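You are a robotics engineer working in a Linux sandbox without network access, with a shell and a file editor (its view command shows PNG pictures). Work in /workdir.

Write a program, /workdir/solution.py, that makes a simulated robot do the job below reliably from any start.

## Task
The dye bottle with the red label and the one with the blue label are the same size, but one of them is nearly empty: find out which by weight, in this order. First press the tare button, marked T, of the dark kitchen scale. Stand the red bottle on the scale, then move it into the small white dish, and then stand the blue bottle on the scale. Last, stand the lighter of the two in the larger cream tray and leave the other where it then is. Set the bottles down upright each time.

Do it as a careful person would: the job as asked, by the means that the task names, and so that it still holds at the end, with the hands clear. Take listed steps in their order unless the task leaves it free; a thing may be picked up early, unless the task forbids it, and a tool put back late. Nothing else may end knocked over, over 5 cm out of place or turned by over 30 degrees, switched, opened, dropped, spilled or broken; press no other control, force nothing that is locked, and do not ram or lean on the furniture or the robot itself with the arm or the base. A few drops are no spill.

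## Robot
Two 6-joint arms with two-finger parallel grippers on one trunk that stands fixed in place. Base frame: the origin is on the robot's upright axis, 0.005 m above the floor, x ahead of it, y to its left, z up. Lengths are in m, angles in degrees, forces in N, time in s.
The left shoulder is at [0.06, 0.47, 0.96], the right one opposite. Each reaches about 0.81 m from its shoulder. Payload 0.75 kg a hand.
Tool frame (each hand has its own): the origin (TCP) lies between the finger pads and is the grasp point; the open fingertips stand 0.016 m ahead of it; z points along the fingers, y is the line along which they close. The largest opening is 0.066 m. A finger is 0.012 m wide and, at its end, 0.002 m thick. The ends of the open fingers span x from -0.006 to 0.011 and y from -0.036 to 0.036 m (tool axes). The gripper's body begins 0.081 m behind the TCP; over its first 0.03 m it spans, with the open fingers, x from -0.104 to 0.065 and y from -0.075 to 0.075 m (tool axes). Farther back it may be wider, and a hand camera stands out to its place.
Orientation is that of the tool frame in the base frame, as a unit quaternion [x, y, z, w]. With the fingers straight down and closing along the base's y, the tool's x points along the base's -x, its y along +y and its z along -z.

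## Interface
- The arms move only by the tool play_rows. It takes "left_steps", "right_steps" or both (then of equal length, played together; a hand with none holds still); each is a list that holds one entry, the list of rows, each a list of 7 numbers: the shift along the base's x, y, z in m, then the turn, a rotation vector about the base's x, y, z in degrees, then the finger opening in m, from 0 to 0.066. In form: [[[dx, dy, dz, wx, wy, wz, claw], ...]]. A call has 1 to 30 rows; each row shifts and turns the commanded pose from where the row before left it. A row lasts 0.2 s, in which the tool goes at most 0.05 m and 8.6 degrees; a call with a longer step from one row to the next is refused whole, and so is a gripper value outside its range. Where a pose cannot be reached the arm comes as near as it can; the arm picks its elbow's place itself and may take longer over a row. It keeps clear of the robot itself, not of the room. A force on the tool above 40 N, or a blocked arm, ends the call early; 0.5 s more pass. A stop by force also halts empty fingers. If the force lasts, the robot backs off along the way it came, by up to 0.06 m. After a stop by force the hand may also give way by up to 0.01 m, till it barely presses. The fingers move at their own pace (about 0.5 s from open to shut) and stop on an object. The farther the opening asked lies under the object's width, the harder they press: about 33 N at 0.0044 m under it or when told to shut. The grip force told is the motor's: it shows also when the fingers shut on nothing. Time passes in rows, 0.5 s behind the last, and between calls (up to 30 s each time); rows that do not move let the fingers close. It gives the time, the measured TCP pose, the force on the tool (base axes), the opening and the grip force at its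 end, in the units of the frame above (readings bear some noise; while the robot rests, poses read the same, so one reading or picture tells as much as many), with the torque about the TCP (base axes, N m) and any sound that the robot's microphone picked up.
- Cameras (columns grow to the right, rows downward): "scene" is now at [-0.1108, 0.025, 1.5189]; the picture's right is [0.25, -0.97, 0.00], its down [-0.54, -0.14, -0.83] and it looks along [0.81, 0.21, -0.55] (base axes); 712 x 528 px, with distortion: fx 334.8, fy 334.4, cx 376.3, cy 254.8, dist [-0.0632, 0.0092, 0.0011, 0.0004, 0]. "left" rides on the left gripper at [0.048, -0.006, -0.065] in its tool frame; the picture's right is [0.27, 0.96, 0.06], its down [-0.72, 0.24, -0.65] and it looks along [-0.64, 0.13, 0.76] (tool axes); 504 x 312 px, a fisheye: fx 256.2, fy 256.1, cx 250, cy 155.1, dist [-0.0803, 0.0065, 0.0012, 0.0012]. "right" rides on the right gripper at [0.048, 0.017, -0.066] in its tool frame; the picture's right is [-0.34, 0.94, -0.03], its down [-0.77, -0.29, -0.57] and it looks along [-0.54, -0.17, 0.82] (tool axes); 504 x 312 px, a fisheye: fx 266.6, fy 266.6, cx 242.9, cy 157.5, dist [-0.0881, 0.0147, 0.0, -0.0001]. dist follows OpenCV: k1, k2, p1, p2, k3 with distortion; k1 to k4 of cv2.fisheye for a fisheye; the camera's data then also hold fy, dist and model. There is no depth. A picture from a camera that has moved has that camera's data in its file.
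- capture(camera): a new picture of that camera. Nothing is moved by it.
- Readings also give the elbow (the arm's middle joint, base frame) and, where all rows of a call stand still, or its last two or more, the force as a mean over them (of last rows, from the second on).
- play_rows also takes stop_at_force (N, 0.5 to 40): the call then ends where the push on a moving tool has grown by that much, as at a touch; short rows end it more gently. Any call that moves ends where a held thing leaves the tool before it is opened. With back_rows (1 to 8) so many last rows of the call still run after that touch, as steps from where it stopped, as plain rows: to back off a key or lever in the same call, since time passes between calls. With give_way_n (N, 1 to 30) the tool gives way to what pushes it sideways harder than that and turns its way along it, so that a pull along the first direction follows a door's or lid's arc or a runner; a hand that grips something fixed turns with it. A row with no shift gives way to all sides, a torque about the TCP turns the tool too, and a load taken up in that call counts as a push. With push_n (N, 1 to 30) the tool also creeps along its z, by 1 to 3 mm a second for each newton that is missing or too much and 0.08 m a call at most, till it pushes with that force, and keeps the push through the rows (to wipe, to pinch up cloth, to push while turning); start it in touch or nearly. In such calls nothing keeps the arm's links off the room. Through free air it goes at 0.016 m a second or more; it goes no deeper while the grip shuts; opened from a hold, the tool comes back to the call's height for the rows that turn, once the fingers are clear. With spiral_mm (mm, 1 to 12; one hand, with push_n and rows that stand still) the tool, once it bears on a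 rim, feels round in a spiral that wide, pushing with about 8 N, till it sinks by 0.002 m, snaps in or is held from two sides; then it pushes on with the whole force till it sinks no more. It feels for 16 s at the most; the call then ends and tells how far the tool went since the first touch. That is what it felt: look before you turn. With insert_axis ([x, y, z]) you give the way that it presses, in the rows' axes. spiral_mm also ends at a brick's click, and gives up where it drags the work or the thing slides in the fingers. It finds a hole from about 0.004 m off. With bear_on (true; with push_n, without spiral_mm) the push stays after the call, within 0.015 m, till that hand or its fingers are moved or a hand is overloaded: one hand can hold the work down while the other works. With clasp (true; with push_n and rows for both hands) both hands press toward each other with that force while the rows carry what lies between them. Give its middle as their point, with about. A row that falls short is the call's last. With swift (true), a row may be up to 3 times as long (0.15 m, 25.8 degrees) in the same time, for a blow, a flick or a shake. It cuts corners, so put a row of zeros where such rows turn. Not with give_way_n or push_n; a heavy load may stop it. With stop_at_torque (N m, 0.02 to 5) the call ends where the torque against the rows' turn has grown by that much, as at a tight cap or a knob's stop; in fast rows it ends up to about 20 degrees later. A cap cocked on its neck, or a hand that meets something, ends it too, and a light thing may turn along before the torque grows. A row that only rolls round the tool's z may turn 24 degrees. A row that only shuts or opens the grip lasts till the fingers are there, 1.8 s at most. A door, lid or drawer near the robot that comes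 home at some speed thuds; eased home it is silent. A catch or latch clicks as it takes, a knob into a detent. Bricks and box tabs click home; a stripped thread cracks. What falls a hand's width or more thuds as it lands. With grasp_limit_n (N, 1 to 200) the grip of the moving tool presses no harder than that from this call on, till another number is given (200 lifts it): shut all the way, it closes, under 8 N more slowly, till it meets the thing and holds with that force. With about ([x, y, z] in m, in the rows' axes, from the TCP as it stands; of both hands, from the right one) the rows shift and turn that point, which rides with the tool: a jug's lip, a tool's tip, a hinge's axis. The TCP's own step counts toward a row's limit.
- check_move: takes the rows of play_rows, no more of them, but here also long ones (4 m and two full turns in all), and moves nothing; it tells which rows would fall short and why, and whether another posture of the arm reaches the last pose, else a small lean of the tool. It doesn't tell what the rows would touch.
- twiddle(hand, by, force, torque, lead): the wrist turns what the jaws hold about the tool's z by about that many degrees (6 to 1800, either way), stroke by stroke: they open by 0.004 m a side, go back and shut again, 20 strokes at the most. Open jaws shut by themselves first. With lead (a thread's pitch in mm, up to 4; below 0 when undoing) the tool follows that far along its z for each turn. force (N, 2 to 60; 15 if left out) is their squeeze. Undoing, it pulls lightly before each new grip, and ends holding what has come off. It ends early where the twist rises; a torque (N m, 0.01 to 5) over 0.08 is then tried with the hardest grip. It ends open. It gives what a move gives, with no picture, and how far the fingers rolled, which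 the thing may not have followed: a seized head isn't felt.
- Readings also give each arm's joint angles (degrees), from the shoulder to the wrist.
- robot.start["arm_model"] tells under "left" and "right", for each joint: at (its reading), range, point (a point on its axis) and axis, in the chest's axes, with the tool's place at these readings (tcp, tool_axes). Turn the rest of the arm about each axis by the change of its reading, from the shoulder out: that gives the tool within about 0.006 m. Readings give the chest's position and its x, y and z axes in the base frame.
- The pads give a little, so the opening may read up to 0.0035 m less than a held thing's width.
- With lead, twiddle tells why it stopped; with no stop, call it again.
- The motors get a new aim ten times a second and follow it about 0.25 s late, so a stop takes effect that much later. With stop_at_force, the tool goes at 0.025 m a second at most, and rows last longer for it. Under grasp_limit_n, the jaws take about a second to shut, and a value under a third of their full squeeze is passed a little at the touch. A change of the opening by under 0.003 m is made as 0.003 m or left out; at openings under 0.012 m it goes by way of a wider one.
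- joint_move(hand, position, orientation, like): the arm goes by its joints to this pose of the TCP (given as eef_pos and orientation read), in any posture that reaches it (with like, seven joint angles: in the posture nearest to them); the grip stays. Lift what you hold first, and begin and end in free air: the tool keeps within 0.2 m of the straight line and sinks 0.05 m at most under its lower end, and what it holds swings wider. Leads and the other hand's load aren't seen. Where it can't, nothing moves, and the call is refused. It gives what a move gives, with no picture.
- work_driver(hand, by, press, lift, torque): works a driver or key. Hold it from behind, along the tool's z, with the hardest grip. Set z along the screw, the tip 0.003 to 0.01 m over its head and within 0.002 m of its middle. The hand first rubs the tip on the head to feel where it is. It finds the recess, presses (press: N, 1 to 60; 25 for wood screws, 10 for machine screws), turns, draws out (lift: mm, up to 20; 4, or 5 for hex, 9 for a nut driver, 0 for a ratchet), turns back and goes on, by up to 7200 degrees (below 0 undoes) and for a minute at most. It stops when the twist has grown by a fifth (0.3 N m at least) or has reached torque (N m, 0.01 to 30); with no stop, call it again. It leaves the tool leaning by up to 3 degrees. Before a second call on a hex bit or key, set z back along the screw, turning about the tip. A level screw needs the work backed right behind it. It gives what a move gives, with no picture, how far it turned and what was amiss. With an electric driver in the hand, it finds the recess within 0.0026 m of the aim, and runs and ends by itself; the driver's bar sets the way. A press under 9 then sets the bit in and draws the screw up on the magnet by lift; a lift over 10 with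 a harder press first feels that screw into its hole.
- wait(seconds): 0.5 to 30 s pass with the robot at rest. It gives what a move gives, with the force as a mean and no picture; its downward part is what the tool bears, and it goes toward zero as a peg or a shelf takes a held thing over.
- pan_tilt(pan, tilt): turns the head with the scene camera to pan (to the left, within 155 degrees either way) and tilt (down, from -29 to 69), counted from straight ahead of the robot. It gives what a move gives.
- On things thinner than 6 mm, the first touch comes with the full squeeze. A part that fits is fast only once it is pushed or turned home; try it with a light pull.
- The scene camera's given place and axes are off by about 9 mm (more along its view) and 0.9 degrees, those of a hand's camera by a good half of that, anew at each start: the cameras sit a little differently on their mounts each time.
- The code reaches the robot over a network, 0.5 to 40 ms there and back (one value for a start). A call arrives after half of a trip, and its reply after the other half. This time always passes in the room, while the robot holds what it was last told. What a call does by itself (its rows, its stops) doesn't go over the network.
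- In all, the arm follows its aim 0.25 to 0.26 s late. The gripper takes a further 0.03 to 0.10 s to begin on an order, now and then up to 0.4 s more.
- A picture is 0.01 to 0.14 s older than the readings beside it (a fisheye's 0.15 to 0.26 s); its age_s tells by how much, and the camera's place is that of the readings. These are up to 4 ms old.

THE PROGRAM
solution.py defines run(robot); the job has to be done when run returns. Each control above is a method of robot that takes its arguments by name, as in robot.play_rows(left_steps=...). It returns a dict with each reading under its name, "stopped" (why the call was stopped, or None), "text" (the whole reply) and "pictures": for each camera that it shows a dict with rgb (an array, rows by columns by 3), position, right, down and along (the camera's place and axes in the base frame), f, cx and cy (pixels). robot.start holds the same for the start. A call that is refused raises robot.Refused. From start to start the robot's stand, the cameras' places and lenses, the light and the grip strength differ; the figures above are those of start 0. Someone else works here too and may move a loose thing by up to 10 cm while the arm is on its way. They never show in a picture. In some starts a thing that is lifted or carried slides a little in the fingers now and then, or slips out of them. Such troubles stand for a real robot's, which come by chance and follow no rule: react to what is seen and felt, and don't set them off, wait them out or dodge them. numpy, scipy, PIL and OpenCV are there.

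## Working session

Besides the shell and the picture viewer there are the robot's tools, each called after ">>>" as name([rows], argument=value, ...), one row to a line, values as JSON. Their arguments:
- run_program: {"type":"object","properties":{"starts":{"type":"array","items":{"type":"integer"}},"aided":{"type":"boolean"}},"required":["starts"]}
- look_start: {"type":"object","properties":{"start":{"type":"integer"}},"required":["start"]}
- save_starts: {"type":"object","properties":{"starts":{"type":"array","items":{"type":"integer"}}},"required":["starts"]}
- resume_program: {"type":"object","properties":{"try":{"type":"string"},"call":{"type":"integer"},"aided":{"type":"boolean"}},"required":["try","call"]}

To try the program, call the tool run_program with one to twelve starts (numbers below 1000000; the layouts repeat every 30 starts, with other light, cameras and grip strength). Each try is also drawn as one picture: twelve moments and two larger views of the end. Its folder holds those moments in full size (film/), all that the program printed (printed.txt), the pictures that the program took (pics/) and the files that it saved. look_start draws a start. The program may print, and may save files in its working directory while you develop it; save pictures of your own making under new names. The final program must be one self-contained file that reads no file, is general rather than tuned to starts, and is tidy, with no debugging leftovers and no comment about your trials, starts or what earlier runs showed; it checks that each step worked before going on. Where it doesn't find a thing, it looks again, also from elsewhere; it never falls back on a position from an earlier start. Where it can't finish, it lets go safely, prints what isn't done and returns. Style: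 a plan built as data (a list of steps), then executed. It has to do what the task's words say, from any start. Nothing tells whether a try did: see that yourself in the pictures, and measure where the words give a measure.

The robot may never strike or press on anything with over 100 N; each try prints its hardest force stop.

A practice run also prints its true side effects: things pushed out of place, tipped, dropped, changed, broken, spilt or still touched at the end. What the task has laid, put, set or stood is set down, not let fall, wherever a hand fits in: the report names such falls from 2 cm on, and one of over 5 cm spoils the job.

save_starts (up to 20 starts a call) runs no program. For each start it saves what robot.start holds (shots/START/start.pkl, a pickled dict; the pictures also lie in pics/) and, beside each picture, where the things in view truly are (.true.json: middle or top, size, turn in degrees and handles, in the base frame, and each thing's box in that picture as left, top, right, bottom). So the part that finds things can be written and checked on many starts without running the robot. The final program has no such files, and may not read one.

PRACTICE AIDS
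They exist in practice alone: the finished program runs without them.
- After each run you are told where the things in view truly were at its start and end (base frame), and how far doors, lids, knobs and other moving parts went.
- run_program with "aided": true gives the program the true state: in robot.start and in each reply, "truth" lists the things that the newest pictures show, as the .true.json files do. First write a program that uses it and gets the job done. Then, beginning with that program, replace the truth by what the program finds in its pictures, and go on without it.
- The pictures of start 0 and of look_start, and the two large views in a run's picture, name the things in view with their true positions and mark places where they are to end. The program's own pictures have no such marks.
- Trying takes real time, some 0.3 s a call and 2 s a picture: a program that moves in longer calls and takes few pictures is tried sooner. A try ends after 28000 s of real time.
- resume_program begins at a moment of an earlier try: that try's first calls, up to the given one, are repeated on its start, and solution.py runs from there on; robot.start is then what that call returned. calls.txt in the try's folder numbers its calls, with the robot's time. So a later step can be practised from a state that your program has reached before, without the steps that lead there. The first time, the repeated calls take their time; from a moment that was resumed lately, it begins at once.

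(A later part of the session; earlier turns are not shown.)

```bash
cd /workdir && wc -l src/*.py && cat src/a_head.py src/b_arm.py
```

```text
   72 src/a_head.py
  119 src/b_arm.py
  372 src/c_vision.py
  239 src/d_world.py
   56 src/e_display.py
  241 src/f_plan.py
  377 src/g_job.py
 1476 total
"""Weigh the red and the blue dye bottle on the kitchen scale and put the lighter one in the tray.

Shape models of the things are fitted to the edges in the pictures. One filter holds the things'
places, the table's height and the errors of cameras and wrists, so each picture refines them all.
The job itself is the list PLAN at the end of this file.
"""
import contextlib
import itertools
from collections import namedtuple

import cv2
import numpy as np
from numpy.linalg import norm
from scipy.spatial.transform import Rotation

UP = np.array([0.0, 0.0, 1.0])
LEVEL = np.array([1.0, 1.0, 0.0])
DEGREE = np.pi / 180
OPEN, FINGERTIP = 0.066, 0.016

# A bottle, along its axis from the middle of its cap.
CAP_RADIUS, CAP_HALF = 0.0184, 0.0074
BODY_RADIUS, SHOULDER, LABEL_TOP, LABEL_FOOT, FOOT = 0.028, -0.036, -0.0465, -0.1047, -0.121
LABEL_MIDDLE = (LABEL_TOP + LABEL_FOOT) / 2
BOTTLES = ("red", "blue", "yellow")

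# Flat things, from the middle of their footprint: half sizes and the height that a bottle stands on.
FLAT_HEIGHT = 0.018
HALF_SIZE = {"scale": (0.085, 0.11), "tray": (0.05, 0.065), "dish": (0.05, 0.04)}
FLOOR = {"scale": 0.018, "tray": 0.0035, "dish": 0.0035}
FLATS = tuple(HALF_SIZE)

# Parts of the scale; x runs along the display's text.
PAN = np.array([0.0, 0.018, FLAT_HEIGHT])
BUTTON = np.array([0.055, -0.086, 0.021])
DISPLAY = np.array([0.0, -0.086, 0.0183])
DISPLAY_HALF = (0.0304, 0.0125)


class Failed(Exception):
    """A step could not be done."""


def unit(v):
    return v / np.maximum(norm(v, axis=-1, keepdims=True), 1e-12)


def turn(rotvec):
    return cv2.Rodrigues(np.asarray(rotvec, float))[0]


def turn_vector(rot):
    return Rotation.from_matrix(rot).as_rotvec()


def heading(v):
    return np.arctan2(v[1], v[0])


def tilt_to(axis):
    """The rotation vector that leans the upright onto this axis."""
    return unit(np.cross(UP, axis)) * np.arccos(np.clip(axis[2], -1, 1))


def ring(radius, height, count=36):
    angle = np.arange(count) * 2 * np.pi / count
    return np.stack([radius * np.cos(angle), radius * np.sin(angle), np.full(count, height)], 1)


def carry(frame, points):
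    """Points of a frame (origin, axes) in base coordinates."""
    return points @ frame[1].T + frame[0]


# ---------------------------------------------------------------------------------------- the arms

SWING = 15

# The open gripper as balls in tool axes: x, y, z, radius.
FINGER_BALLS = np.array([(0, side * y, z, radius) for side in (1, -1) for y, z, radius in
                         ((0.037, 0.008, 0.008), (0.04, -0.008, 0.012), (0.046, -0.03, 0.018), (0.052, -0.058, 0.026))])
BODY_BALLS = np.array([(x, y, -0.096, 0.02) for x in (-0.018, 0.018) for y in (-0.062, -0.03, 0, 0.03, 0.062)]
                      + [(-0.082, y, z, 0.022) for y in (-0.008, 0.008) for z in (-0.1, -0.12)]
                      + [(-0.045, 0, -0.125, 0.022), (0, 0, -0.13, 0.036), (0, 0, -0.165, 0.036),
                         (0, 0, -0.2, 0.04), (0.052, 0, -0.074, 0.026)])


class Arm:
    """Kinematics and last readings of one arm.

    A posture is six angles: waist, upper arm from the upright, elbow bend, forearm roll, wrist bend
    and wrist roll. The hand works with its camera on top, where it overlooks the table.
    """

    LOW = np.array([-150, -80, 19, -130, 14, -166]) * DEGREE
    HIGH = np.array([150, 75, 155, 130, 120, 166]) * DEGREE
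    DEAD_BAND = np.array([0.25, 1.3, 0.95, 0.3, 0.3, 0.3]) * DEGREE

    def __init__(self, name, start):
        model = start["arm_model"][name]
        points = np.array(model["point"])
        self.name = name
        self.foot, self.shoulder = points[:2] + start["chest position"]
        self.inward = -np.sign(self.shoulder[1])
        self.upper, self.fore = norm(points[3] - points[1]), norm(points[5] - points[3])
        self.hand = norm(model["tcp"] - points[5])
        self.reach = self.upper + self.fore + self.hand - 0.015
        self.claw = OPEN
        self.read(start)
        self.resync()

    def read(self, reply):
        self.pos = np.array(reply[self.name + "_eef_pos"])
        self.rot = Rotation.from_quat(reply[self.name + "_orientation"]).as_matrix()
        self.width = reply[self.name + "_width"]
        self.force = np.array(reply[self.name + "_wrist_force"])
        self.q = self.joints(self.pos, self.rot)

    def resync(self):
        """Take the measured posture as the commanded one, as the robot does after a stop."""
        self.aim = self.q.copy()
        self.slack = self.DEAD_BAND / 2

    def joints(self, pos, rot):
        wrist = pos - self.hand * rot[:, 2] - self.shoulder
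        bend = np.arccos(np.clip((wrist @ wrist - self.upper**2 - self.fore**2) / (2 * self.upper * self.fore), -1, 1))
        lean = (np.arctan2(norm(wrist[:2]), wrist[2])
                - np.arctan2(self.fore * np.sin(bend), self.upper + self.fore * np.cos(bend)))
        m = (turn(UP * heading(wrist)) @ turn([0, lean + bend, 0])).T @ rot
        return np.array([heading(wrist), lean, bend, heading(m[:, 2]), np.arccos(np.clip(m[2, 2], -1, 1)),
                         np.arctan2(m[2, 1], -m[2, 0])])

    def chain(self, q):
        """Elbow, wrist and tool frame of a posture."""
        waist = turn(UP * q[0])
        fore = waist @ turn([0, q[1] + q[2], 0])
        rot = fore @ turn(UP * q[3]) @ turn([0, q[4], 0]) @ turn(UP * q[5])
        elbow = self.shoulder + waist @ [np.sin(q[1]), 0, np.cos(q[1])] * self.upper
        wrist = elbow + fore[:, 2] * self.fore
        return elbow, wrist, (wrist + rot[:, 2] * self.hand, rot)

    def pose(self, q):
        return self.chain(q)[2]

    def allows(self, q):
        return bool(np.all((q >= self.LOW) & (q <= self.HIGH)))

    def facing(self, pos, pitch, swing):
        """Tool axes with level fingers, pitched down and swung inward from the way out of the shoulder."""
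        yaw = heading(pos - self.shoulder) + self.inward * swing * DEGREE
        return turn(UP * yaw) @ turn([0, (90 + pitch) * DEGREE, 0]) @ turn(UP * np.pi)

    def posture(self, pos, pitch, swing=SWING):
        return self.joints(pos, self.facing(pos, pitch, swing))

    def raised(self, q):
        """A posture high above the things, on the same bearing."""
        out = (self.pose(q)[0] - self.shoulder) * LEVEL
        return self.posture(self.shoulder + unit(out) * np.clip(norm(out), 0.3, 0.58) + UP * 0.21, 40)

    def parked(self):
        return self.posture(self.shoulder + [0.24, -self.inward * 0.15, 0.27], 55)

    def balls(self, q):
        """Middles and radii of balls that hold the arm, the fingers first."""
        elbow, wrist, tool = self.chain(q)
        gripper = np.concatenate([FINGER_BALLS, BODY_BALLS])
        links = np.concatenate([np.linspace(wrist, elbow, 9), np.linspace(elbow, self.shoulder, 9)[1:-3]])
        return (np.concatenate([carry(tool, gripper[:, :3]), links]),
                np.r_[gripper[:, 3], np.full(len(links), 0.045)])

    def rows(self, path, step):
        """Rows from the measured posture through these; each joint's dead band is crossed as it reverses."""
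        rows, here = [], self.q
        for goal in path:
            way = goal - here
            taken = np.where(way > 0.0012, self.slack, 0) - np.where(way < -0.0012, self.DEAD_BAND - self.slack, 0)
            self.slack = self.slack - taken
            count = int(np.ceil(max(norm(self.pose(goal)[0] - self.pose(here)[0]) / step,
                                    abs(way).max() / (4 * step), 1)))
            aims = [self.aim + taken + way * k / count for k in range(1, count + 1)]
            while aims:
                (pos, rot), (next_pos, next_rot) = self.pose(self.aim), self.pose(aims[0])
                shift, spin = next_pos - pos, turn_vector(next_rot @ rot.T) / DEGREE
                if norm(shift) > 0.045 or norm(spin) > 8.4:
                    aims.insert(0, (self.aim + aims[0]) / 2)
                else:
                    rows.append([*shift.tolist(), *spin.tolist(), self.claw])
                    self.aim = aims.pop(0)
            here = goal
        return rows
```

```bash
cd /workdir && cat src/c_vision.py
```

```text
# ------------------------------------------------------------------------------------ shape models
# An edge sample is a row of 9: its point, its tangent and the way to its darker or paler side.

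def samples(points, tangent, outward):
    return np.column_stack(np.broadcast_arrays(points, tangent, outward))


def stroke(start, end, outward, count):
    start, end = np.array(start, float), np.array(end, float)
    along = (np.arange(count)[:, None] + 0.5) / count
    return samples(start + along * (end - start), unit(end - start), outward)


def sides(half, corner):
    """The straight sides of a rounded rectangle: their two ends and their outward normal."""
    for k, way in itertools.product((0, 1), (1, -1)):
        out, span = np.eye(3)[k] * way, np.eye(3)[1 - k] * (half[1 - k] - corner)
        yield out * half[k] + [-span, span], out


def flat_edges(name, eye):
    """For an eye in the thing's axes: the scale's outline and display, or the tops of the shaded walls."""
    edges = []
    for ends, out in sides(HALF_SIZE[name], 0.022 if name == "scale" else 0.012):
        outside = (eye - ends[0]) @ out > 0
        if name == "scale":
            edges.append(stroke(*ends - out * 0.0005 + UP * (0.0125 if outside else 0.017), -out, 12))
        elif outside:
            edges.append(stroke(*ends + UP * 0.017, out, 14))
        else:
            edges.append(stroke(*ends - out * 0.003 + UP * 0.0167, -out, 14))
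    if name == "scale":
        edges += [stroke(*ends + DISPLAY, out, 8) for ends, out in sides(DISPLAY_HALF, 0.003)]
    return np.concatenate(edges)


def finger_edges(width):
    """The outline of the two fingertips as their own camera sees it, in tool axes."""
    edges = []
    for side in (1, -1):
        def at(x, y, z):
            return [x, side * (width / 2 + y), z]
        edges += [stroke(at(-0.004, 0.0022, 0.016), at(0.004, 0.0022, 0.016), [0, 0, -1], 4),
                  stroke(at(-0.0062, 0.0022, 0.013), at(-0.0106, 0.0022, -0.014), [1, 0, 0], 8),
                  stroke(at(0.0064, 0.0018, 0.014), at(0.0105, 0.0085, -0.004), [0, -side, 0], 8)]
    return np.concatenate(edges)


def finger_corners(width, side):
    corners = [(x * half, side * (width / 2 + y), z) for x in (1, -1) for half, y, z in
               ((0.006, 0.002, 0.016), (0.021, 0.002, -0.06), (0.018, 0.034, -0.04), (0.02, 0.05, -0.06))]
    return np.array(corners)


CAP_HULL = np.concatenate([ring(CAP_RADIUS, CAP_HALF), ring(CAP_RADIUS, -CAP_HALF)])
NECK_HULL = np.concatenate([ring(0.016, -CAP_HALF), ring(BODY_RADIUS, SHOULDER), ring(BODY_RADIUS, LABEL_TOP)])
LABEL_HULL = np.concatenate([ring(BODY_RADIUS, LABEL_TOP), ring(BODY_RADIUS, LABEL_FOOT)])
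BASE_HULL = np.concatenate([ring(BODY_RADIUS, LABEL_FOOT), ring(BODY_RADIUS, FOOT)])


def bottle_parts(eye):
    """A bottle's convex parts, each with whether it is coloured, the farthest from the eye first."""
    parts = [(BASE_HULL, False), (LABEL_HULL, True), (NECK_HULL, False), (CAP_HULL, True)]
    return sorted(parts, key=lambda part: -abs(np.clip(eye[2], part[0][-1, 2], part[0][0, 2]) - eye[2]))


def bottle_edges(eye):
    """The borders of a bottle's cap and label for an eye in the bottle's axes, hidden ones included."""
    edges = []
    for radius, top, foot in ((CAP_RADIUS, CAP_HALF, -CAP_HALF), (BODY_RADIUS, LABEL_TOP, LABEL_FOOT)):
        radial = ring(1, 0, 48)
        facing = np.sum(unit(eye - radial * radius - UP * top) * radial, 1)
        for height, way in ((top, 1), (foot, -1)):
            points, tangent = radial * radius + UP * height, np.cross(UP, radial)
            beyond = np.sign((eye[2] - height) * way)
            if height == CAP_HALF:
                shown, outward = facing * beyond < 0, radial
            else:
                shown, outward = facing > (0 if radius == CAP_RADIUS else 0.12), -beyond * radial
            edges.append(samples(points, tangent, outward)[shown])
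        if norm(eye[:2]) > 2 * radius:
            for side in (1, -1):
                out = turn(UP * (heading(eye) + side * np.arccos(radius / norm(eye[:2]))))[:, 0]
                edges.append(stroke(out * radius + UP * (top - 0.003), out * radius + UP * (foot + 0.003),
                                    out, 3 if radius == CAP_RADIUS else 10))
    return np.concatenate(edges)


# ---------------------------------------------------------------------------------------- pictures

def sample(image, pixels):
    flat = np.ascontiguousarray(pixels, np.float32).reshape(len(pixels), -1, 2)
    return cv2.remap(image, flat, None, cv2.INTER_LINEAR).reshape(pixels.shape[:-1])


class View:
    """One picture with its lens. A hand's camera is carried by the tool, the scene camera by itself."""

    def __init__(self, camera, picture, arm=None):
        self.camera, self.arm = camera, arm
        self.focal = np.array([picture["f"], picture.get("fy", picture["f"])])
        self.centre = np.array([picture["cx"], picture["cy"]])
        self.dist = np.r_[picture.get("dist", ()), np.zeros(5)]
        self.fisheye = picture.get("model") == "fisheye"
        self.pos = np.array(picture["position"], float)
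        self.rot = Rotation.from_matrix(np.transpose([picture[k] for k in ("right", "down", "along")])).as_matrix()
        self.carrier = (arm.pos, arm.rot) if arm else (self.pos, self.rot)
        self.mount = (self.pos - self.carrier[0]) @ self.carrier[1], self.carrier[1].T @ self.rot
        self.tool = self.carrier

        red, green, blue = cv2.split(cv2.GaussianBlur(np.asarray(picture["rgb"], np.float32), (0, 0), 0.6))
        self.grey = (red + 2 * green + blue) / 4
        self.tint = {"red": red - green, "blue": blue - red, "yellow": red - blue}
        warmth, bright = np.log((red + green + 20) / (2 * blue + 20)), np.percentile(self.grey, 82)
        warmth -= np.percentile(warmth[self.grey >= bright], 40)
        self.pale = (abs(warmth) < 0.3) & (abs(red - green) < 0.3 * self.grey) & (self.grey > 0.3 * bright)
        self.coloured = {
            "red": (red > 1.45 * green + 12) & (red > 1.2 * blue + 8) & (green < blue + 0.16 * red),
            "blue": (blue > 1.25 * red + 12) & (blue > 1.1 * green + 4),
            "yellow": (green > 1.45 * blue + 12) & (red > 0.9 * green) & (green > 0.55 * red),
            "tray": (warmth > 0.1) & (warmth < 0.6) & (self.grey > 0.4 * bright),
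            "dish": (abs(warmth) < 0.1) & (self.grey > 0.8 * bright)}
        rows, columns = np.indices(self.grey.shape)
        reach = 0.475 * self.grey.shape[1] if self.fisheye else np.inf
        self.lit = (np.hypot(columns - self.centre[0], rows - self.centre[1]) < reach).astype(np.uint8)
        self.lit[:3], self.lit[-3:], self.lit[:, :3], self.lit[:, -3:] = 0, 0, 0, 0
        self.clear = self.lit

    def correct(self, mount_error, carrier_error):
        self.tool = self.carrier[0] + carrier_error[:3], self.carrier[1] @ turn(carrier_error[3:])
        self.pos = carry(self.tool, self.mount[0] + self.mount[1] @ mount_error[:3])
        self.rot = self.tool[1] @ self.mount[1] @ turn(mount_error[3:])

    def project(self, points):
        x, y, z = np.moveaxis((points - self.pos) @ self.rot, -1, 0)
        d = self.dist
        if self.fisheye:
            r = np.hypot(x, y) + 1e-12
            t = np.minimum(np.arctan2(r, z), 1.8)
            gain = t * (1 + t**2 * (d[0] + t**2 * (d[1] + t**2 * (d[2] + t**2 * d[3])))) / r
            u, v = x * gain, y * gain
        else:
            z = np.maximum(z, 0.45 * np.hypot(x, y) + 1e-9)
            x, y = x / z, y / z
            r2 = x * x + y * y
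            gain = 1 + r2 * (d[0] + r2 * (d[1] + r2 * d[4]))
            u = x * gain + 2 * d[2] * x * y + d[3] * (r2 + 2 * x * x)
            v = y * gain + 2 * d[3] * x * y + d[2] * (r2 + 2 * y * y)
        return np.stack([u, v], -1) * self.focal + self.centre

    def point_at(self, pixel, height):
        """Where the ray through a pixel meets the level plane at this height; None if it doesn't."""
        seen = ((np.asarray(pixel, float) - self.centre) / self.focal).reshape(1, 1, 2)
        plain = (cv2.fisheye.undistortPoints(seen, np.eye(3), self.dist[:4]) if self.fisheye
                 else cv2.undistortPoints(seen, np.eye(3), self.dist[:5]))
        ray = self.rot @ np.r_[plain.ravel(), 1]
        if ray[2] > -0.05 or height > self.pos[2]:
            return None
        return self.pos + ray * (height - self.pos[2]) / ray[2]

    def blobs(self, colour):
        """The middles of the largest patches of a colour."""
        _, _, stats, middles = cv2.connectedComponentsWithStats(self.clear & self.coloured[colour])
        areas = stats[1:, cv2.CC_STAT_AREA]
        return [middles[k + 1] for k in np.argsort(-areas)[:20] if areas[k] > 40]

    def paint(self, image, points, value, border=0):
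        hull = cv2.convexHull(np.round(self.project(points)).astype(np.int32))
        cv2.fillConvexPoly(image, hull, value)
        if border:
            cv2.polylines(image, [hull], True, value, 2 * border)

    def draw_bottle(self, frame):
        """An image with 1 where the bottle is white and 2 where it is coloured."""
        image = np.zeros_like(self.lit)
        for hull, coloured in bottle_parts((self.pos - frame[0]) @ frame[1]):
            self.paint(image, carry(frame, hull), 2 if coloured else 1)
        return image

    def normals(self, frame, edges):
        """Each sample's pixel and its outward normal in the picture."""
        at, ahead, beside = (self.project(carry(frame, edges[:, :3] + 1e-3 * shift))
                             for shift in (0, edges[:, 3:6], edges[:, 6:9]))
        normal = unit(ahead - at)[:, ::-1] * [1, -1]
        across = np.sum((beside - at) * normal, 1)
        return at, normal * np.where(across < 0, -1, 1)[:, None]

    def trace(self, image, frame, edges, window, contrast):
        """Look across each sample for the real edge. Gives its pixel, its normal and whether it is there."""
        at, normal = self.normals(frame, edges)
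        steps = np.arange(-window, window + 0.1, 0.5)
        tangent = (normal[:, ::-1] * [1, -1])[:, None]

        def profile(shift):
            pixels = at[:, None] + normal[:, None] * (steps + shift)[:, None]
            return sum(sample(image, pixels + k * tangent) for k in (-1, 0, 1)) / 3

        answer = profile(-1.2) - profile(1.2)
        best = np.argmax(answer * np.exp(-0.5 * (steps / window)**2), 1)
        index = np.clip(best, 1, len(steps) - 2)
        before, peak, after = (answer[np.arange(len(at)), index + k] for k in (-1, 0, 1))
        shift = steps[index] + 0.5 * np.clip(0.5 * (before - after) / np.minimum(before - 2 * peak + after, -1e-6), -1, 1)
        return at + normal * shift[:, None], normal, (best == index) & (peak > contrast)


def search_flat(view, name, table, middle, radius, expected=None):
    """The poses of a flat thing that best suit the edges of the picture as laid out on the table."""
    cell = 0.002 if radius < 0.4 else 0.0035
    count = int((radius + norm(HALF_SIZE[name])) / cell)
    axis = np.arange(-count, count + 1) * cell
    grid = np.stack(np.broadcast_arrays(axis[None, :], axis[:, None], 0.0), -1)
    pixels = view.project(grid + [middle[0], middle[1], table + FLAT_HEIGHT])
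    plan = np.dstack([np.log(cv2.GaussianBlur(sample(view.grey, pixels), (0, 0), 0.6) + 20),
                      cv2.erode(sample(view.clear, pixels), np.ones((3, 3), np.uint8)),
                      sample(view.clear * view.coloured.get(name, False), pixels)])
    span = int(radius / cell) - 1
    inside = np.s_[count - span:count + span + 1, count - span:count + span + 1]
    distance = norm(grid[inside], axis=-1)
    folds, slop = (1, 4) if name == "scale" else (2, 0)
    peaks = []
    for yaw in (expected or 0) + np.arange(-180 // folds, 180 // folds, 3) * DEGREE:
        grey, known, colour = cv2.split(cv2.warpAffine(
            plan, cv2.getRotationMatrix2D((count, count), yaw / DEGREE, 1), plan.shape[:2]))
        eye = (view.pos - [middle[0], middle[1], table]) @ turn(UP * yaw)
        edges = flat_edges(name, eye)
        answers = {}
        score = np.zeros(distance.shape, np.float32)
        for edge in edges:
            dx, dy = int(edge[6]), int(edge[7])
            if (dx, dy) not in answers:
                step = np.roll(grey, (dy, dx), (0, 1)) - np.roll(grey, (-dy, -dx), (0, 1))
                step *= 4 if name == "scale" else 12 * np.sign((eye[0] - axis) * dx + (eye[1] - axis[:, None]) * dy)
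                step = np.where(known > 0.5, np.clip(step, -0.3, 1), 0.3)
                answers[dx, dy] = (step + cv2.dilate(step, np.ones((1 + slop * abs(dy), 1 + slop * abs(dx))))) / 2
            x, y = np.round(edge[:2] / cell).astype(int) + count
            score += answers[dx, dy][y - span:y + span + 1, x - span:x + span + 1]
        colour = cv2.blur(colour, tuple(int(2 * half / cell) for half in HALF_SIZE[name]))[inside]
        score = score / len(edges) + 0.3 * colour - (distance > radius)
        if expected is not None:
            turned = np.sin((yaw - expected) * folds / 2) * 2 / folds
            score += 0.06 * np.exp(-0.5 * ((distance / 0.015)**2 + (turned / 0.15)**2))
        peak = np.unravel_index(np.argmax(score), score.shape)
        peaks.append((score[peak], np.r_[(turn(UP * yaw) @ grid[inside][peak])[:2] + middle[:2], 0, 0, 0, yaw]))
    poses = []
    for _, pose in sorted(peaks, key=lambda peak: -peak[0]):
        if all(norm((pose - other)[:2]) > 0.015 for other in poses):
            poses.append(pose)
    return poses[:4]


def flat_looks_right(view, name, frame, expected):
    """Whether the thing's face has its colours. Where it is not expected, much of the face has to show."""
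    def patch(image, middle, half):
        points = middle + [(x * half[0], y * half[1], 0) for x, y in itertools.product(np.linspace(-0.85, 0.85, 9), repeat=2)]
        pixels = view.project(carry(frame, points))
        return sample(image.astype(np.float32), pixels)[sample(view.clear, pixels) > 0]

    if name == "scale":
        display, pan = patch(view.grey, DISPLAY, DISPLAY_HALF), patch(view.grey, PAN, (0.08, 0.09))
        return expected or min(len(display), len(pan)) > 25 and np.percentile(display, 70) > 1.2 * np.median(pan)
    cream, white = (patch(view.coloured[colour], UP * FLAT_HEIGHT, HALF_SIZE[name]) for colour in ("tray", "dish"))
    if (cream.sum() > len(cream) / 2) != (name == "tray"):
        return False
    return expected or len(cream) > 25 and np.mean(cream + white) > 0.3


def bottle_match(view, name, frame):
    """How well a bottle at this pose covers its colour in the picture, from 0 to 1."""
    drawn = view.draw_bottle(frame)
    x, y, w, h = cv2.boundingRect(drawn)
    if not w:
        return 0.0
    pad = 2 + min(w, h) // 6
    box = np.s_[max(y - pad, 0):y + h + pad, max(x - pad, 0):x + w + pad]
    drawn, clear = drawn[box], view.clear[box] > 0
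    near = cv2.dilate(drawn, np.ones((2 * pad + 1,) * 2, np.uint8)) > 0
    model, seen = (drawn == 2) & clear, view.coloured[name][box] & near & clear
    white = (drawn == 1) & clear
    whiteness = (np.sum(white & view.pale[box]) + 1) / (np.sum(white) + 1)
    return np.sum(model & seen) / max(np.sum(model | seen), 0.4 * np.sum(drawn == 2), 150) * min(whiteness + 0.3, 1)


def climb(score, guess, steps):
    """Improve a guess by ever smaller steps along those of its entries that have one."""
    best, size = score(guess), 1
    for _ in range(14):
        before = best
        for k, way in itertools.product(np.flatnonzero(steps), (1, -1)):
            trial = guess + np.eye(6)[k] * steps[k] * size * way
            value = score(trial)
            if value > best:
                best, guess = value, trial
        size /= 1 if best > before + 0.005 else 2
        if size < 0.2:
            break
    return best, guess


# ------------------------------------------------------------------------------------- the filter

class Belief:
    """Mean and covariance of named blocks of six numbers: a shift and a rotation vector."""

    def __init__(self, names, mean=None, cov=None):
        self.index = {name: slice(6 * k, 6 * k + 6) for k, name in enumerate(names)}
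        self.mean = np.zeros(6 * len(names)) if mean is None else mean
        self.cov = np.zeros((6 * len(names),) * 2) if cov is None else cov

    def __getitem__(self, name):
        return self.mean[self.index[name]]

    def copy(self):
        return Belief(self.index, self.mean.copy(), self.cov.copy())

    def reset(self, name, mean, spread):
        block = self.index[name]
        self.mean[block], self.cov[block, :], self.cov[:, block] = mean, 0, 0
        self.loosen(name, spread)

    def loosen(self, name, spread):
        self.cov[self.index[name], self.index[name]] += np.diag(np.square(spread))

    @property
    def table(self):
        return self["table"][2]

    def frame_of(self, pose):
        return pose[:3] + UP * self.table, turn(pose[3:])

    def frame(self, name):
        return self.frame_of(self[name])

    def tool_error(self, hand):
        return self[hand, "wrist"] + self[hand, "posture"]

    def correct(self, view):
        view.correct(self[view.camera, "mount"], self.tool_error(view.camera) if view.arm else np.zeros(6))

    def fitted(self, view, name, points, pixels, normals, tolerance):
        """The belief after seeing these points of a thing on these edges, its cost and the misses."""
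        blocks = [(view.camera, "mount")]
        if name != "fingers":
            blocks += [name, "table"] + [(view.camera, part) for part in ("wrist", "posture") if view.arm]
        active = np.r_[tuple(self.index[block] for block in blocks)]
        active = active[np.diag(self.cov)[active] > 0]
        prior = self.cov[np.ix_(active, active)]
        stiffness = np.linalg.inv(prior)
        after = self.copy()

        def misses(change):
            after.mean[active] = self.mean[active] + change
            after.correct(view)
            frame = view.tool if name == "fingers" else after.frame(name)
            return np.sum((view.project(carry(frame, points)) - pixels) * normals, 1)

        noise = 1.8 if view.arm else 1.2
        change = np.zeros(len(active))
        for soft in (30, 4, 1.5, 1):
            miss = misses(change)
            slope = np.transpose([misses(change + nudge) - miss for nudge in np.eye(len(active)) * 1e-6]) * 1e6
            weighted = slope.T / (1 + (miss / (tolerance * soft))**2) / noise**2
            posterior = np.linalg.inv(stiffness + weighted @ slope)
            change = posterior @ weighted @ (slope @ change - miss)
        miss = misses(change)
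        gain = self.cov[:, active] @ stiffness
        after.mean = self.mean + gain @ change
        after.cov = self.cov - gain @ (prior - posterior) @ gain.T
        after.cov = (after.cov + after.cov.T) / 2
        cost = change @ stiffness @ change + np.sum(np.log1p((miss / tolerance)**2)) * (tolerance / noise)**2
        return after, cost, miss
```

```bash
cd /workdir && cat src/d_world.py src/e_display.py
```

```text
class World:
    """What is known of the things and of the robot's own errors."""

    STANDING = np.array([0.03, 0.03, 0.0007, 0.005, 0.005, 0])
    LOOSE = np.array([0.03, 0.03, 0.015, 0.2, 0.2, 0])
    HELD = np.array([0.006, 0.006, 0.006, 0.08, 0.08, 0])
    FLAT = np.array([0.03, 0.03, 0, 0, 0, 0.2])
    HEAD = np.array([0.007, 0.007, 0.012, 0.012, 0.012, 0.012])
    POSTURE = np.array([0.0012, 0.0012, 0.0012, 0.015, 0.015, 0.015])

    def __init__(self, arms):
        self.arms = arms
        self.calibrated = {}
        self.trodden = []
        self.forget()

    def forget(self):
        """Begin anew, with nothing but the pictures of the fingertips."""
        errors = [(arm.name, part) for arm in self.arms for part in ("mount", "wrist", "posture")]
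        self.belief = Belief(["table", ("scene", "mount"), *errors, *FLATS, *BOTTLES])
        self.belief.reset("table", np.r_[UP * self.arms[0].foot[2], 0, 0, 0], [0, 0, 0.03, 0, 0, 0])
        self.belief.reset(("scene", "mount"), 0, self.HEAD)
        for arm in self.arms:
            self.belief.reset((arm.name, "mount"), 0, [0.004, 0.006, 0.009, 0.007, 0.007, 0.007])
            self.belief.reset((arm.name, "wrist"), 0, [0.004, 0.004, 0.003, 0.025, 0.025, 0.05])
        self.found = set()
        self.held = {}
        for camera in list(self.calibrated):
            self.see_fingers(self.calibrated.pop(camera))

    def bottles(self):
        return self.found.intersection(BOTTLES)

    def frame(self, name):
        return self.belief.frame(name)

    def place(self, name):
        return self.frame(name)[0]

    def axis(self, name):
        return self.frame(name)[1][:, 2]

    def point_on(self, name, height):
        return carry(self.frame(name), UP * height)

    def upright(self, name):
        return self.axis(name)[2] > np.cos(10 * DEGREE)

    def stands_in(self, name, target):
        """Whether a bottle is upright and wholly on this flat thing."""
        origin, axes = self.frame(target)
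        offset = abs((self.point_on(name, FOOT) - origin) @ axes)[:2]
        return self.upright(name) and bool(np.all(offset < np.subtract(HALF_SIZE[target], BODY_RADIUS)))

    def joints(self, arm, pos, rot):
        """The posture, as read, at which the tool truly has this pose."""
        error = self.belief.tool_error(arm.name)
        return arm.joints(pos - error[:3], rot @ turn(-error[3:]))

    def grip(self, name, tool):
        """A bottle's cap and axis in the axes of a tool."""
        return (self.place(name) - tool[0]) @ tool[1], self.axis(name) @ tool[1]

    def ride(self, name, arm):
        """Put a held bottle where the hand has taken it."""
        (cap, axis), tool = self.held[name], self.tool(arm)
        self.belief.reset(name, np.r_[carry(tool, cap) - UP * self.belief.table, tilt_to(tool[1] @ axis)], self.HELD)

    def tool(self, arm, q=None):
        """Where the tool truly is, now or at a posture."""
        error = self.belief.tool_error(arm.name)
        pos, rot = (arm.pos, arm.rot) if q is None else arm.pose(q)
        return pos + error[:3], rot @ turn(error[3:])

    def under(self, point):
        """The flat thing below a point, or None for the bare table."""
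        for name in FLATS:
            origin, axes = self.frame(name)
            if name in self.found and np.all(abs((point - origin) @ axes)[:2] < HALF_SIZE[name]):
                return name
        return None

    def observe(self, view, wanted):
        """Take a picture in. Gives the things that it shows; the wanted ones are sought far and wide."""
        if view.arm:
            self.belief.reset((view.camera, "posture"), 0, self.POSTURE)
            self.belief.loosen((view.camera, "wrist"), self.POSTURE / 4)
            self.see_fingers(view)
        else:
            self.belief.loosen(("scene", "mount"), self.HEAD / 30)
        seen = set()
        first = self.held if "scale" in self.found else ["scale"]
        for name in dict.fromkeys([*first, *BOTTLES, *FLATS]):
            self.belief.correct(view)
            self.mask(view, name)
            see = self.see_flat if name in FLATS else self.see_bottle
            if (name in wanted or name in self.found) and see(view, name, name in wanted):
                seen.add(name)
                self.found.add(name)
            if name == "scale" and name not in self.found:
                break
        self.belief.correct(view)
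        return seen

    def mask(self, view, name):
        """Mark the part of the picture in which neither the robot nor a bottle hides this thing."""
        view.clear = view.lit.copy()
        for arm in self.arms:
            if arm is view.arm:
                for side in (1, -1):
                    view.paint(view.clear, carry(view.tool, finger_corners(arm.width, side)), 0, border=5)
                continue
            for middle, radius in zip(*arm.balls(arm.q)):
                sight = unit(middle - view.pos)
                if sight @ view.rot[:, 2] > 0.4:
                    view.paint(view.clear, carry((middle, turn(tilt_to(sight))), ring(radius, 0, 12)), 0, border=1)
        for other in self.bottles() - {name}:
            if name in FLATS or norm(self.place(other) - view.pos) < norm(self.place(name) - view.pos):
                size = 9 if view.arm else 3
                view.clear[cv2.dilate(view.draw_bottle(self.frame(other)), np.ones((size, size), np.uint8)) > 0] = 0
        if name in ("tray", "dish") and "scale" in self.found:
            view.paint(view.clear, carry(self.frame("scale"), flat_edges("scale", UP)[:, :3]), 0, border=2)

    def outline(self, view, name, belief):
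        """A thing's frame, its edge samples that should show, the image they show in and how strongly."""
        belief.correct(view)
        if name == "fingers":
            return view.tool, finger_edges(view.arm.width), view.grey, 20
        frame = belief.frame(name)
        eye = (view.pos - frame[0]) @ frame[1]
        edges = flat_edges(name, eye) if name in FLATS else bottle_edges(eye)
        at, normal = view.normals(frame, edges)
        shown = sample(view.clear, at) > 0
        if name in FLATS:
            return frame, edges[shown], view.grey, 10 if name == "scale" else 5
        drawn = (view.draw_bottle(frame) == 2).astype(np.uint8)
        shown &= (sample(drawn, at - 2 * normal) > 0) & (sample(drawn, at + 2.5 * normal) == 0)
        return frame, edges[shown], view.tint[name], 8

    def snap(self, view, name, prior, windows):
        """Draw a thing's model onto the edges near it. Gives belief, cost, edge data and the counts
        of the samples that fit and that should show."""
        belief = prior
        for window in windows:
            frame, edges, image, contrast = self.outline(view, name, belief)
            if len(edges) < 10:
                return prior, np.inf, None, 0, 1
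            pixels, normals, there = view.trace(image, frame, edges, window, contrast)
            data = edges[there, :3], pixels[there], normals[there]
            belief, cost, miss = prior.fitted(view, name, *data, max(window / 4, 0.8))
        return belief, cost, data, np.sum(abs(miss) < 1.2), len(edges)

    def see_fingers(self, view):
        """Learn from the open fingertips how a hand's camera truly sits; it takes a bright ground behind them."""
        if view.camera not in self.calibrated and view.arm.width > OPEN - 0.003:
            belief, cost, _, fitting, shown = self.snap(view, "fingers", self.belief, (32, 18, 10, 5, 3))
            if fitting >= 0.78 * shown and cost < 25:
                self.belief = belief
                self.calibrated[view.camera] = view

    def accept(self, view, name, pose, spread, share, wanted):
        """Fit a thing from a rough pose, and keep its old place as evidence unless it has moved."""
        fresh = self.belief.copy()
        fresh.reset(name, pose, spread)
        fresh, cost, data, fitting, shown = self.snap(view, name, fresh, (8, 4, 4) if view.arm else (3, 2, 3))
        self.note = name, int(fitting), shown, round(min(cost, 999)), None  #DEV
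        belief = fresh if wanted and fitting >= max(0.65 * shown, 24) and cost < 50 else None
        if fitting < max(share * shown, 22):
            belief = None
        elif name in self.found:
            old = self.belief.copy()
            old.loosen(name, spread * 0.012)
            old, old_cost, _ = old.fitted(view, name, *data, 0.8)
            self.note = self.note[:4] + (round(old_cost),)  #DEV
            if old_cost < min(cost + 20, 60):
                belief = old
        if belief is fresh: debug("    new place", view.camera, self.note)  #DEV
        self.belief = belief or self.belief
        self.belief.correct(view)
        return belief is not None

    def see_flat(self, view, name, wanted):
        """Seek a flat thing at its old place first; elsewhere it has to show better."""
        if name in self.found:
            in_view = len(self.outline(view, name, self.belief)[1]) >= 22
            searches = [(self.place(name), radius, self.belief[name][5]) for radius in [0.03] * in_view + [0.16] * wanted]
        elif name == "scale":
            searches = [(self.arms[0].shoulder * [1, 0, 0] + [0.4, 0, 0], 0.75, None)]
        else:
            searches = [(self.place("scale"), 0.38, None)]
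        for search in searches:
            for pose in search_flat(view, name, self.belief.table, *search):
                near = name in self.found and norm((pose - self.belief[name]) * [1, 1, 0, 0, 0, 0.1]) < 0.025
                share = 0.55 if name == "scale" else 0.65 if near else 0.8
                if (flat_looks_right(view, name, self.belief.frame_of(pose), near)
                        and self.accept(view, name, pose, self.FLAT, share, wanted)):
                    return True
        return False

    def see_bottle(self, view, name, wanted):
        """Try the bottle as standing first. Else it is free: a guess is then its label's middle and its axis."""
        def standing(pose):
            return np.r_[pose[:2], FLOOR.get(self.under(pose[:3]), 0) - FOOT, 0, 0, 0]

        def free(guess):
            return np.r_[guess[:3] - unit(guess[3:]) * LABEL_MIDDLE - UP * self.belief.table, tilt_to(unit(guess[3:]))]

        def match(pose):
            return bottle_match(view, name, self.belief.frame_of(pose))

        def match_free(guess):
            return match(free(guess)) if name in self.held or 0.02 < guess[2] - self.belief.table < 0.08 else 0

        def spots(height):
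            points = [view.point_at(pixel, self.belief.table + height) for pixel in view.blobs(name)]
            return [point for point in points if point is not None and norm(point - self.place("scale")) < 0.6]

        score, pose, spread, guesses = 0, None, self.STANDING, []
        if name in self.held:
            guesses = [np.r_[self.point_on(name, LABEL_MIDDLE), self.axis(name)]]
        elif starts := spots(0.05) + spots(0.13) + [self.belief[name]] * (name in self.found):
            score, pose = climb(match, max(map(standing, starts), key=match), [0.008, 0.008, 0.002, 0, 0, 0])
            pose = standing(pose)
            if wanted and score < 0.75:
                guesses = [np.r_[spot, axis] for spot in spots(0.034) for axis in ring(1, 0, 18)]
                guesses = sorted(guesses, key=match_free)[-14:]
                guesses.append(np.r_[pose[:3] + UP * (self.belief.table + LABEL_MIDDLE), UP])
            if name in self.found and not self.upright(name):
                guesses.append(np.r_[self.point_on(name, LABEL_MIDDLE), self.axis(name)])
        needed = score + 0.1
        for guess in guesses:
            if match_free(guess) > 0.15:
                value, guess = climb(match_free, guess, [0.005, 0.005, 0.004, 0.08, 0.08, 0.06])
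                if value > max(needed, score):
                    score, pose, spread = value, free(guess), self.LOOSE
        self.score = score  #DEV
        return score > 0.55 and self.accept(view, name, pose, spread, 0.55, wanted)


# ------------------------------------------------------------------------------------- the display

# Each sign of the display's type: its advance and one pen stroke x, y, x, y ... in hundredths of the size.
GLYPHS = {
    "0": (56, (28, 64, 16, 59, 11, 44, 11, 25, 16, 10, 28, 5, 40, 10, 45, 25, 45, 44, 40, 59, 28, 64)),
    "1": (56, (11, 53, 27, 64, 30, 64, 30, 5, 11, 5, 48, 5)),
    "2": (56, (11, 52, 16, 61, 28, 64, 40, 61, 44, 50, 39, 39, 18, 21, 9, 5, 47, 5)),
    "3": (56, (11, 54, 17, 62, 28, 64, 39, 61, 43, 51, 37, 39, 25, 35, 39, 32, 45, 20, 40, 8, 28, 5, 15, 8, 10, 16)),
    "4": (56, (39, 4, 39, 64, 35, 64, 6, 20, 50, 19)),
    "5": (56, (44, 63, 14, 63, 12, 34, 20, 39, 31, 41, 42, 36, 46, 23, 41, 9, 28, 5, 16, 7, 11, 14)),
    "6": (56, (43, 57, 38, 63, 29, 64, 17, 59, 11, 42, 12, 20, 18, 8, 29, 5, 40, 9, 45, 22, 41, 35, 30, 40, 13, 31)),
    "7": (56, (9, 63, 46, 63, 33, 42, 25, 23, 22, 4)),
    "8": (56, (16, 41, 12, 51, 17, 62, 28, 65, 39, 62, 44, 51, 40, 41, 15, 31, 10, 20, 15, 8, 28, 4, 41, 8, 46, 20,
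               41, 31, 16, 41)),
    "9": (56, (13, 12, 18, 6, 27, 5, 39, 10, 45, 27, 44, 49, 38, 61, 27, 64, 16, 60, 11, 47, 15, 34, 26, 29, 43, 38)),
    "g": (61, (48, 49, 47, 34, 40, 45, 28, 49, 15, 43, 11, 27, 15, 11, 27, 6, 41, 11, 48, 30, 48, -1, 43, -13,
               30, -16, 18, -14, 13, -9)),
    "-": (33, (9, 26, 24, 26)),
    " ": (28, ()),
}


def draw_text(text):
    """The display's face with this text, at two pixels a millimetre and without its border."""
    width = sum(GLYPHS[sign][0] for sign in text)
    size = min(1.74, 420 / width)
    face, left = np.zeros((176, 440), np.float32), 220 - size * width / 2
    for advance, pen in map(GLYPHS.get, text):
        points = np.reshape(pen, (-1, 2)) * [size, -size] + [left, 128]
        cv2.polylines(face, [np.round(points).astype(np.int32)], False, 1, round(12 * size))
        left += advance * size
    return cv2.GaussianBlur(cv2.resize(face, (110, 44), interpolation=cv2.INTER_AREA), (0, 0), 1.8)


def read_display(view, scale):
    """The grams that the scale shows; None if the display is hidden, too small or not legible."""
    x, y = np.meshgrid((np.arange(116) - 57.5) * 0.0005, (23.5 - np.arange(48)) * 0.0005)
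    pixels = view.project(carry(scale, DISPLAY + np.dstack([x, y, np.zeros_like(x)])))
    zoom = np.linalg.svd([pixels[24, 60] - pixels[24, 58], pixels[26, 58] - pixels[24, 58]], compute_uv=False)
    if sample(view.clear, pixels).mean() < 0.98 or zoom.min() < 0.6:
        return None
    ink = -sample(view.grey, pixels)

    def likeness(number):
        return cv2.matchTemplate(ink, draw_text(number + " g"), cv2.TM_CCOEFF_NORMED).max()

    readings = []
    for number in ("8", "88", "888", "8888", "-8", "-88", "-888"):
        for k in 2 * [k for k, sign in enumerate(number) if sign != "-"]:
            number = max((number[:k] + digit + number[k + 1:] for digit in "0123456789"), key=likeness)
        readings.append(number)
    best = max(readings, key=likeness)
    debug("display", best, round(likeness(best), 2), zoom.round(2))  #DEV
    return int(best) if likeness(best) > 0.8 else None
```

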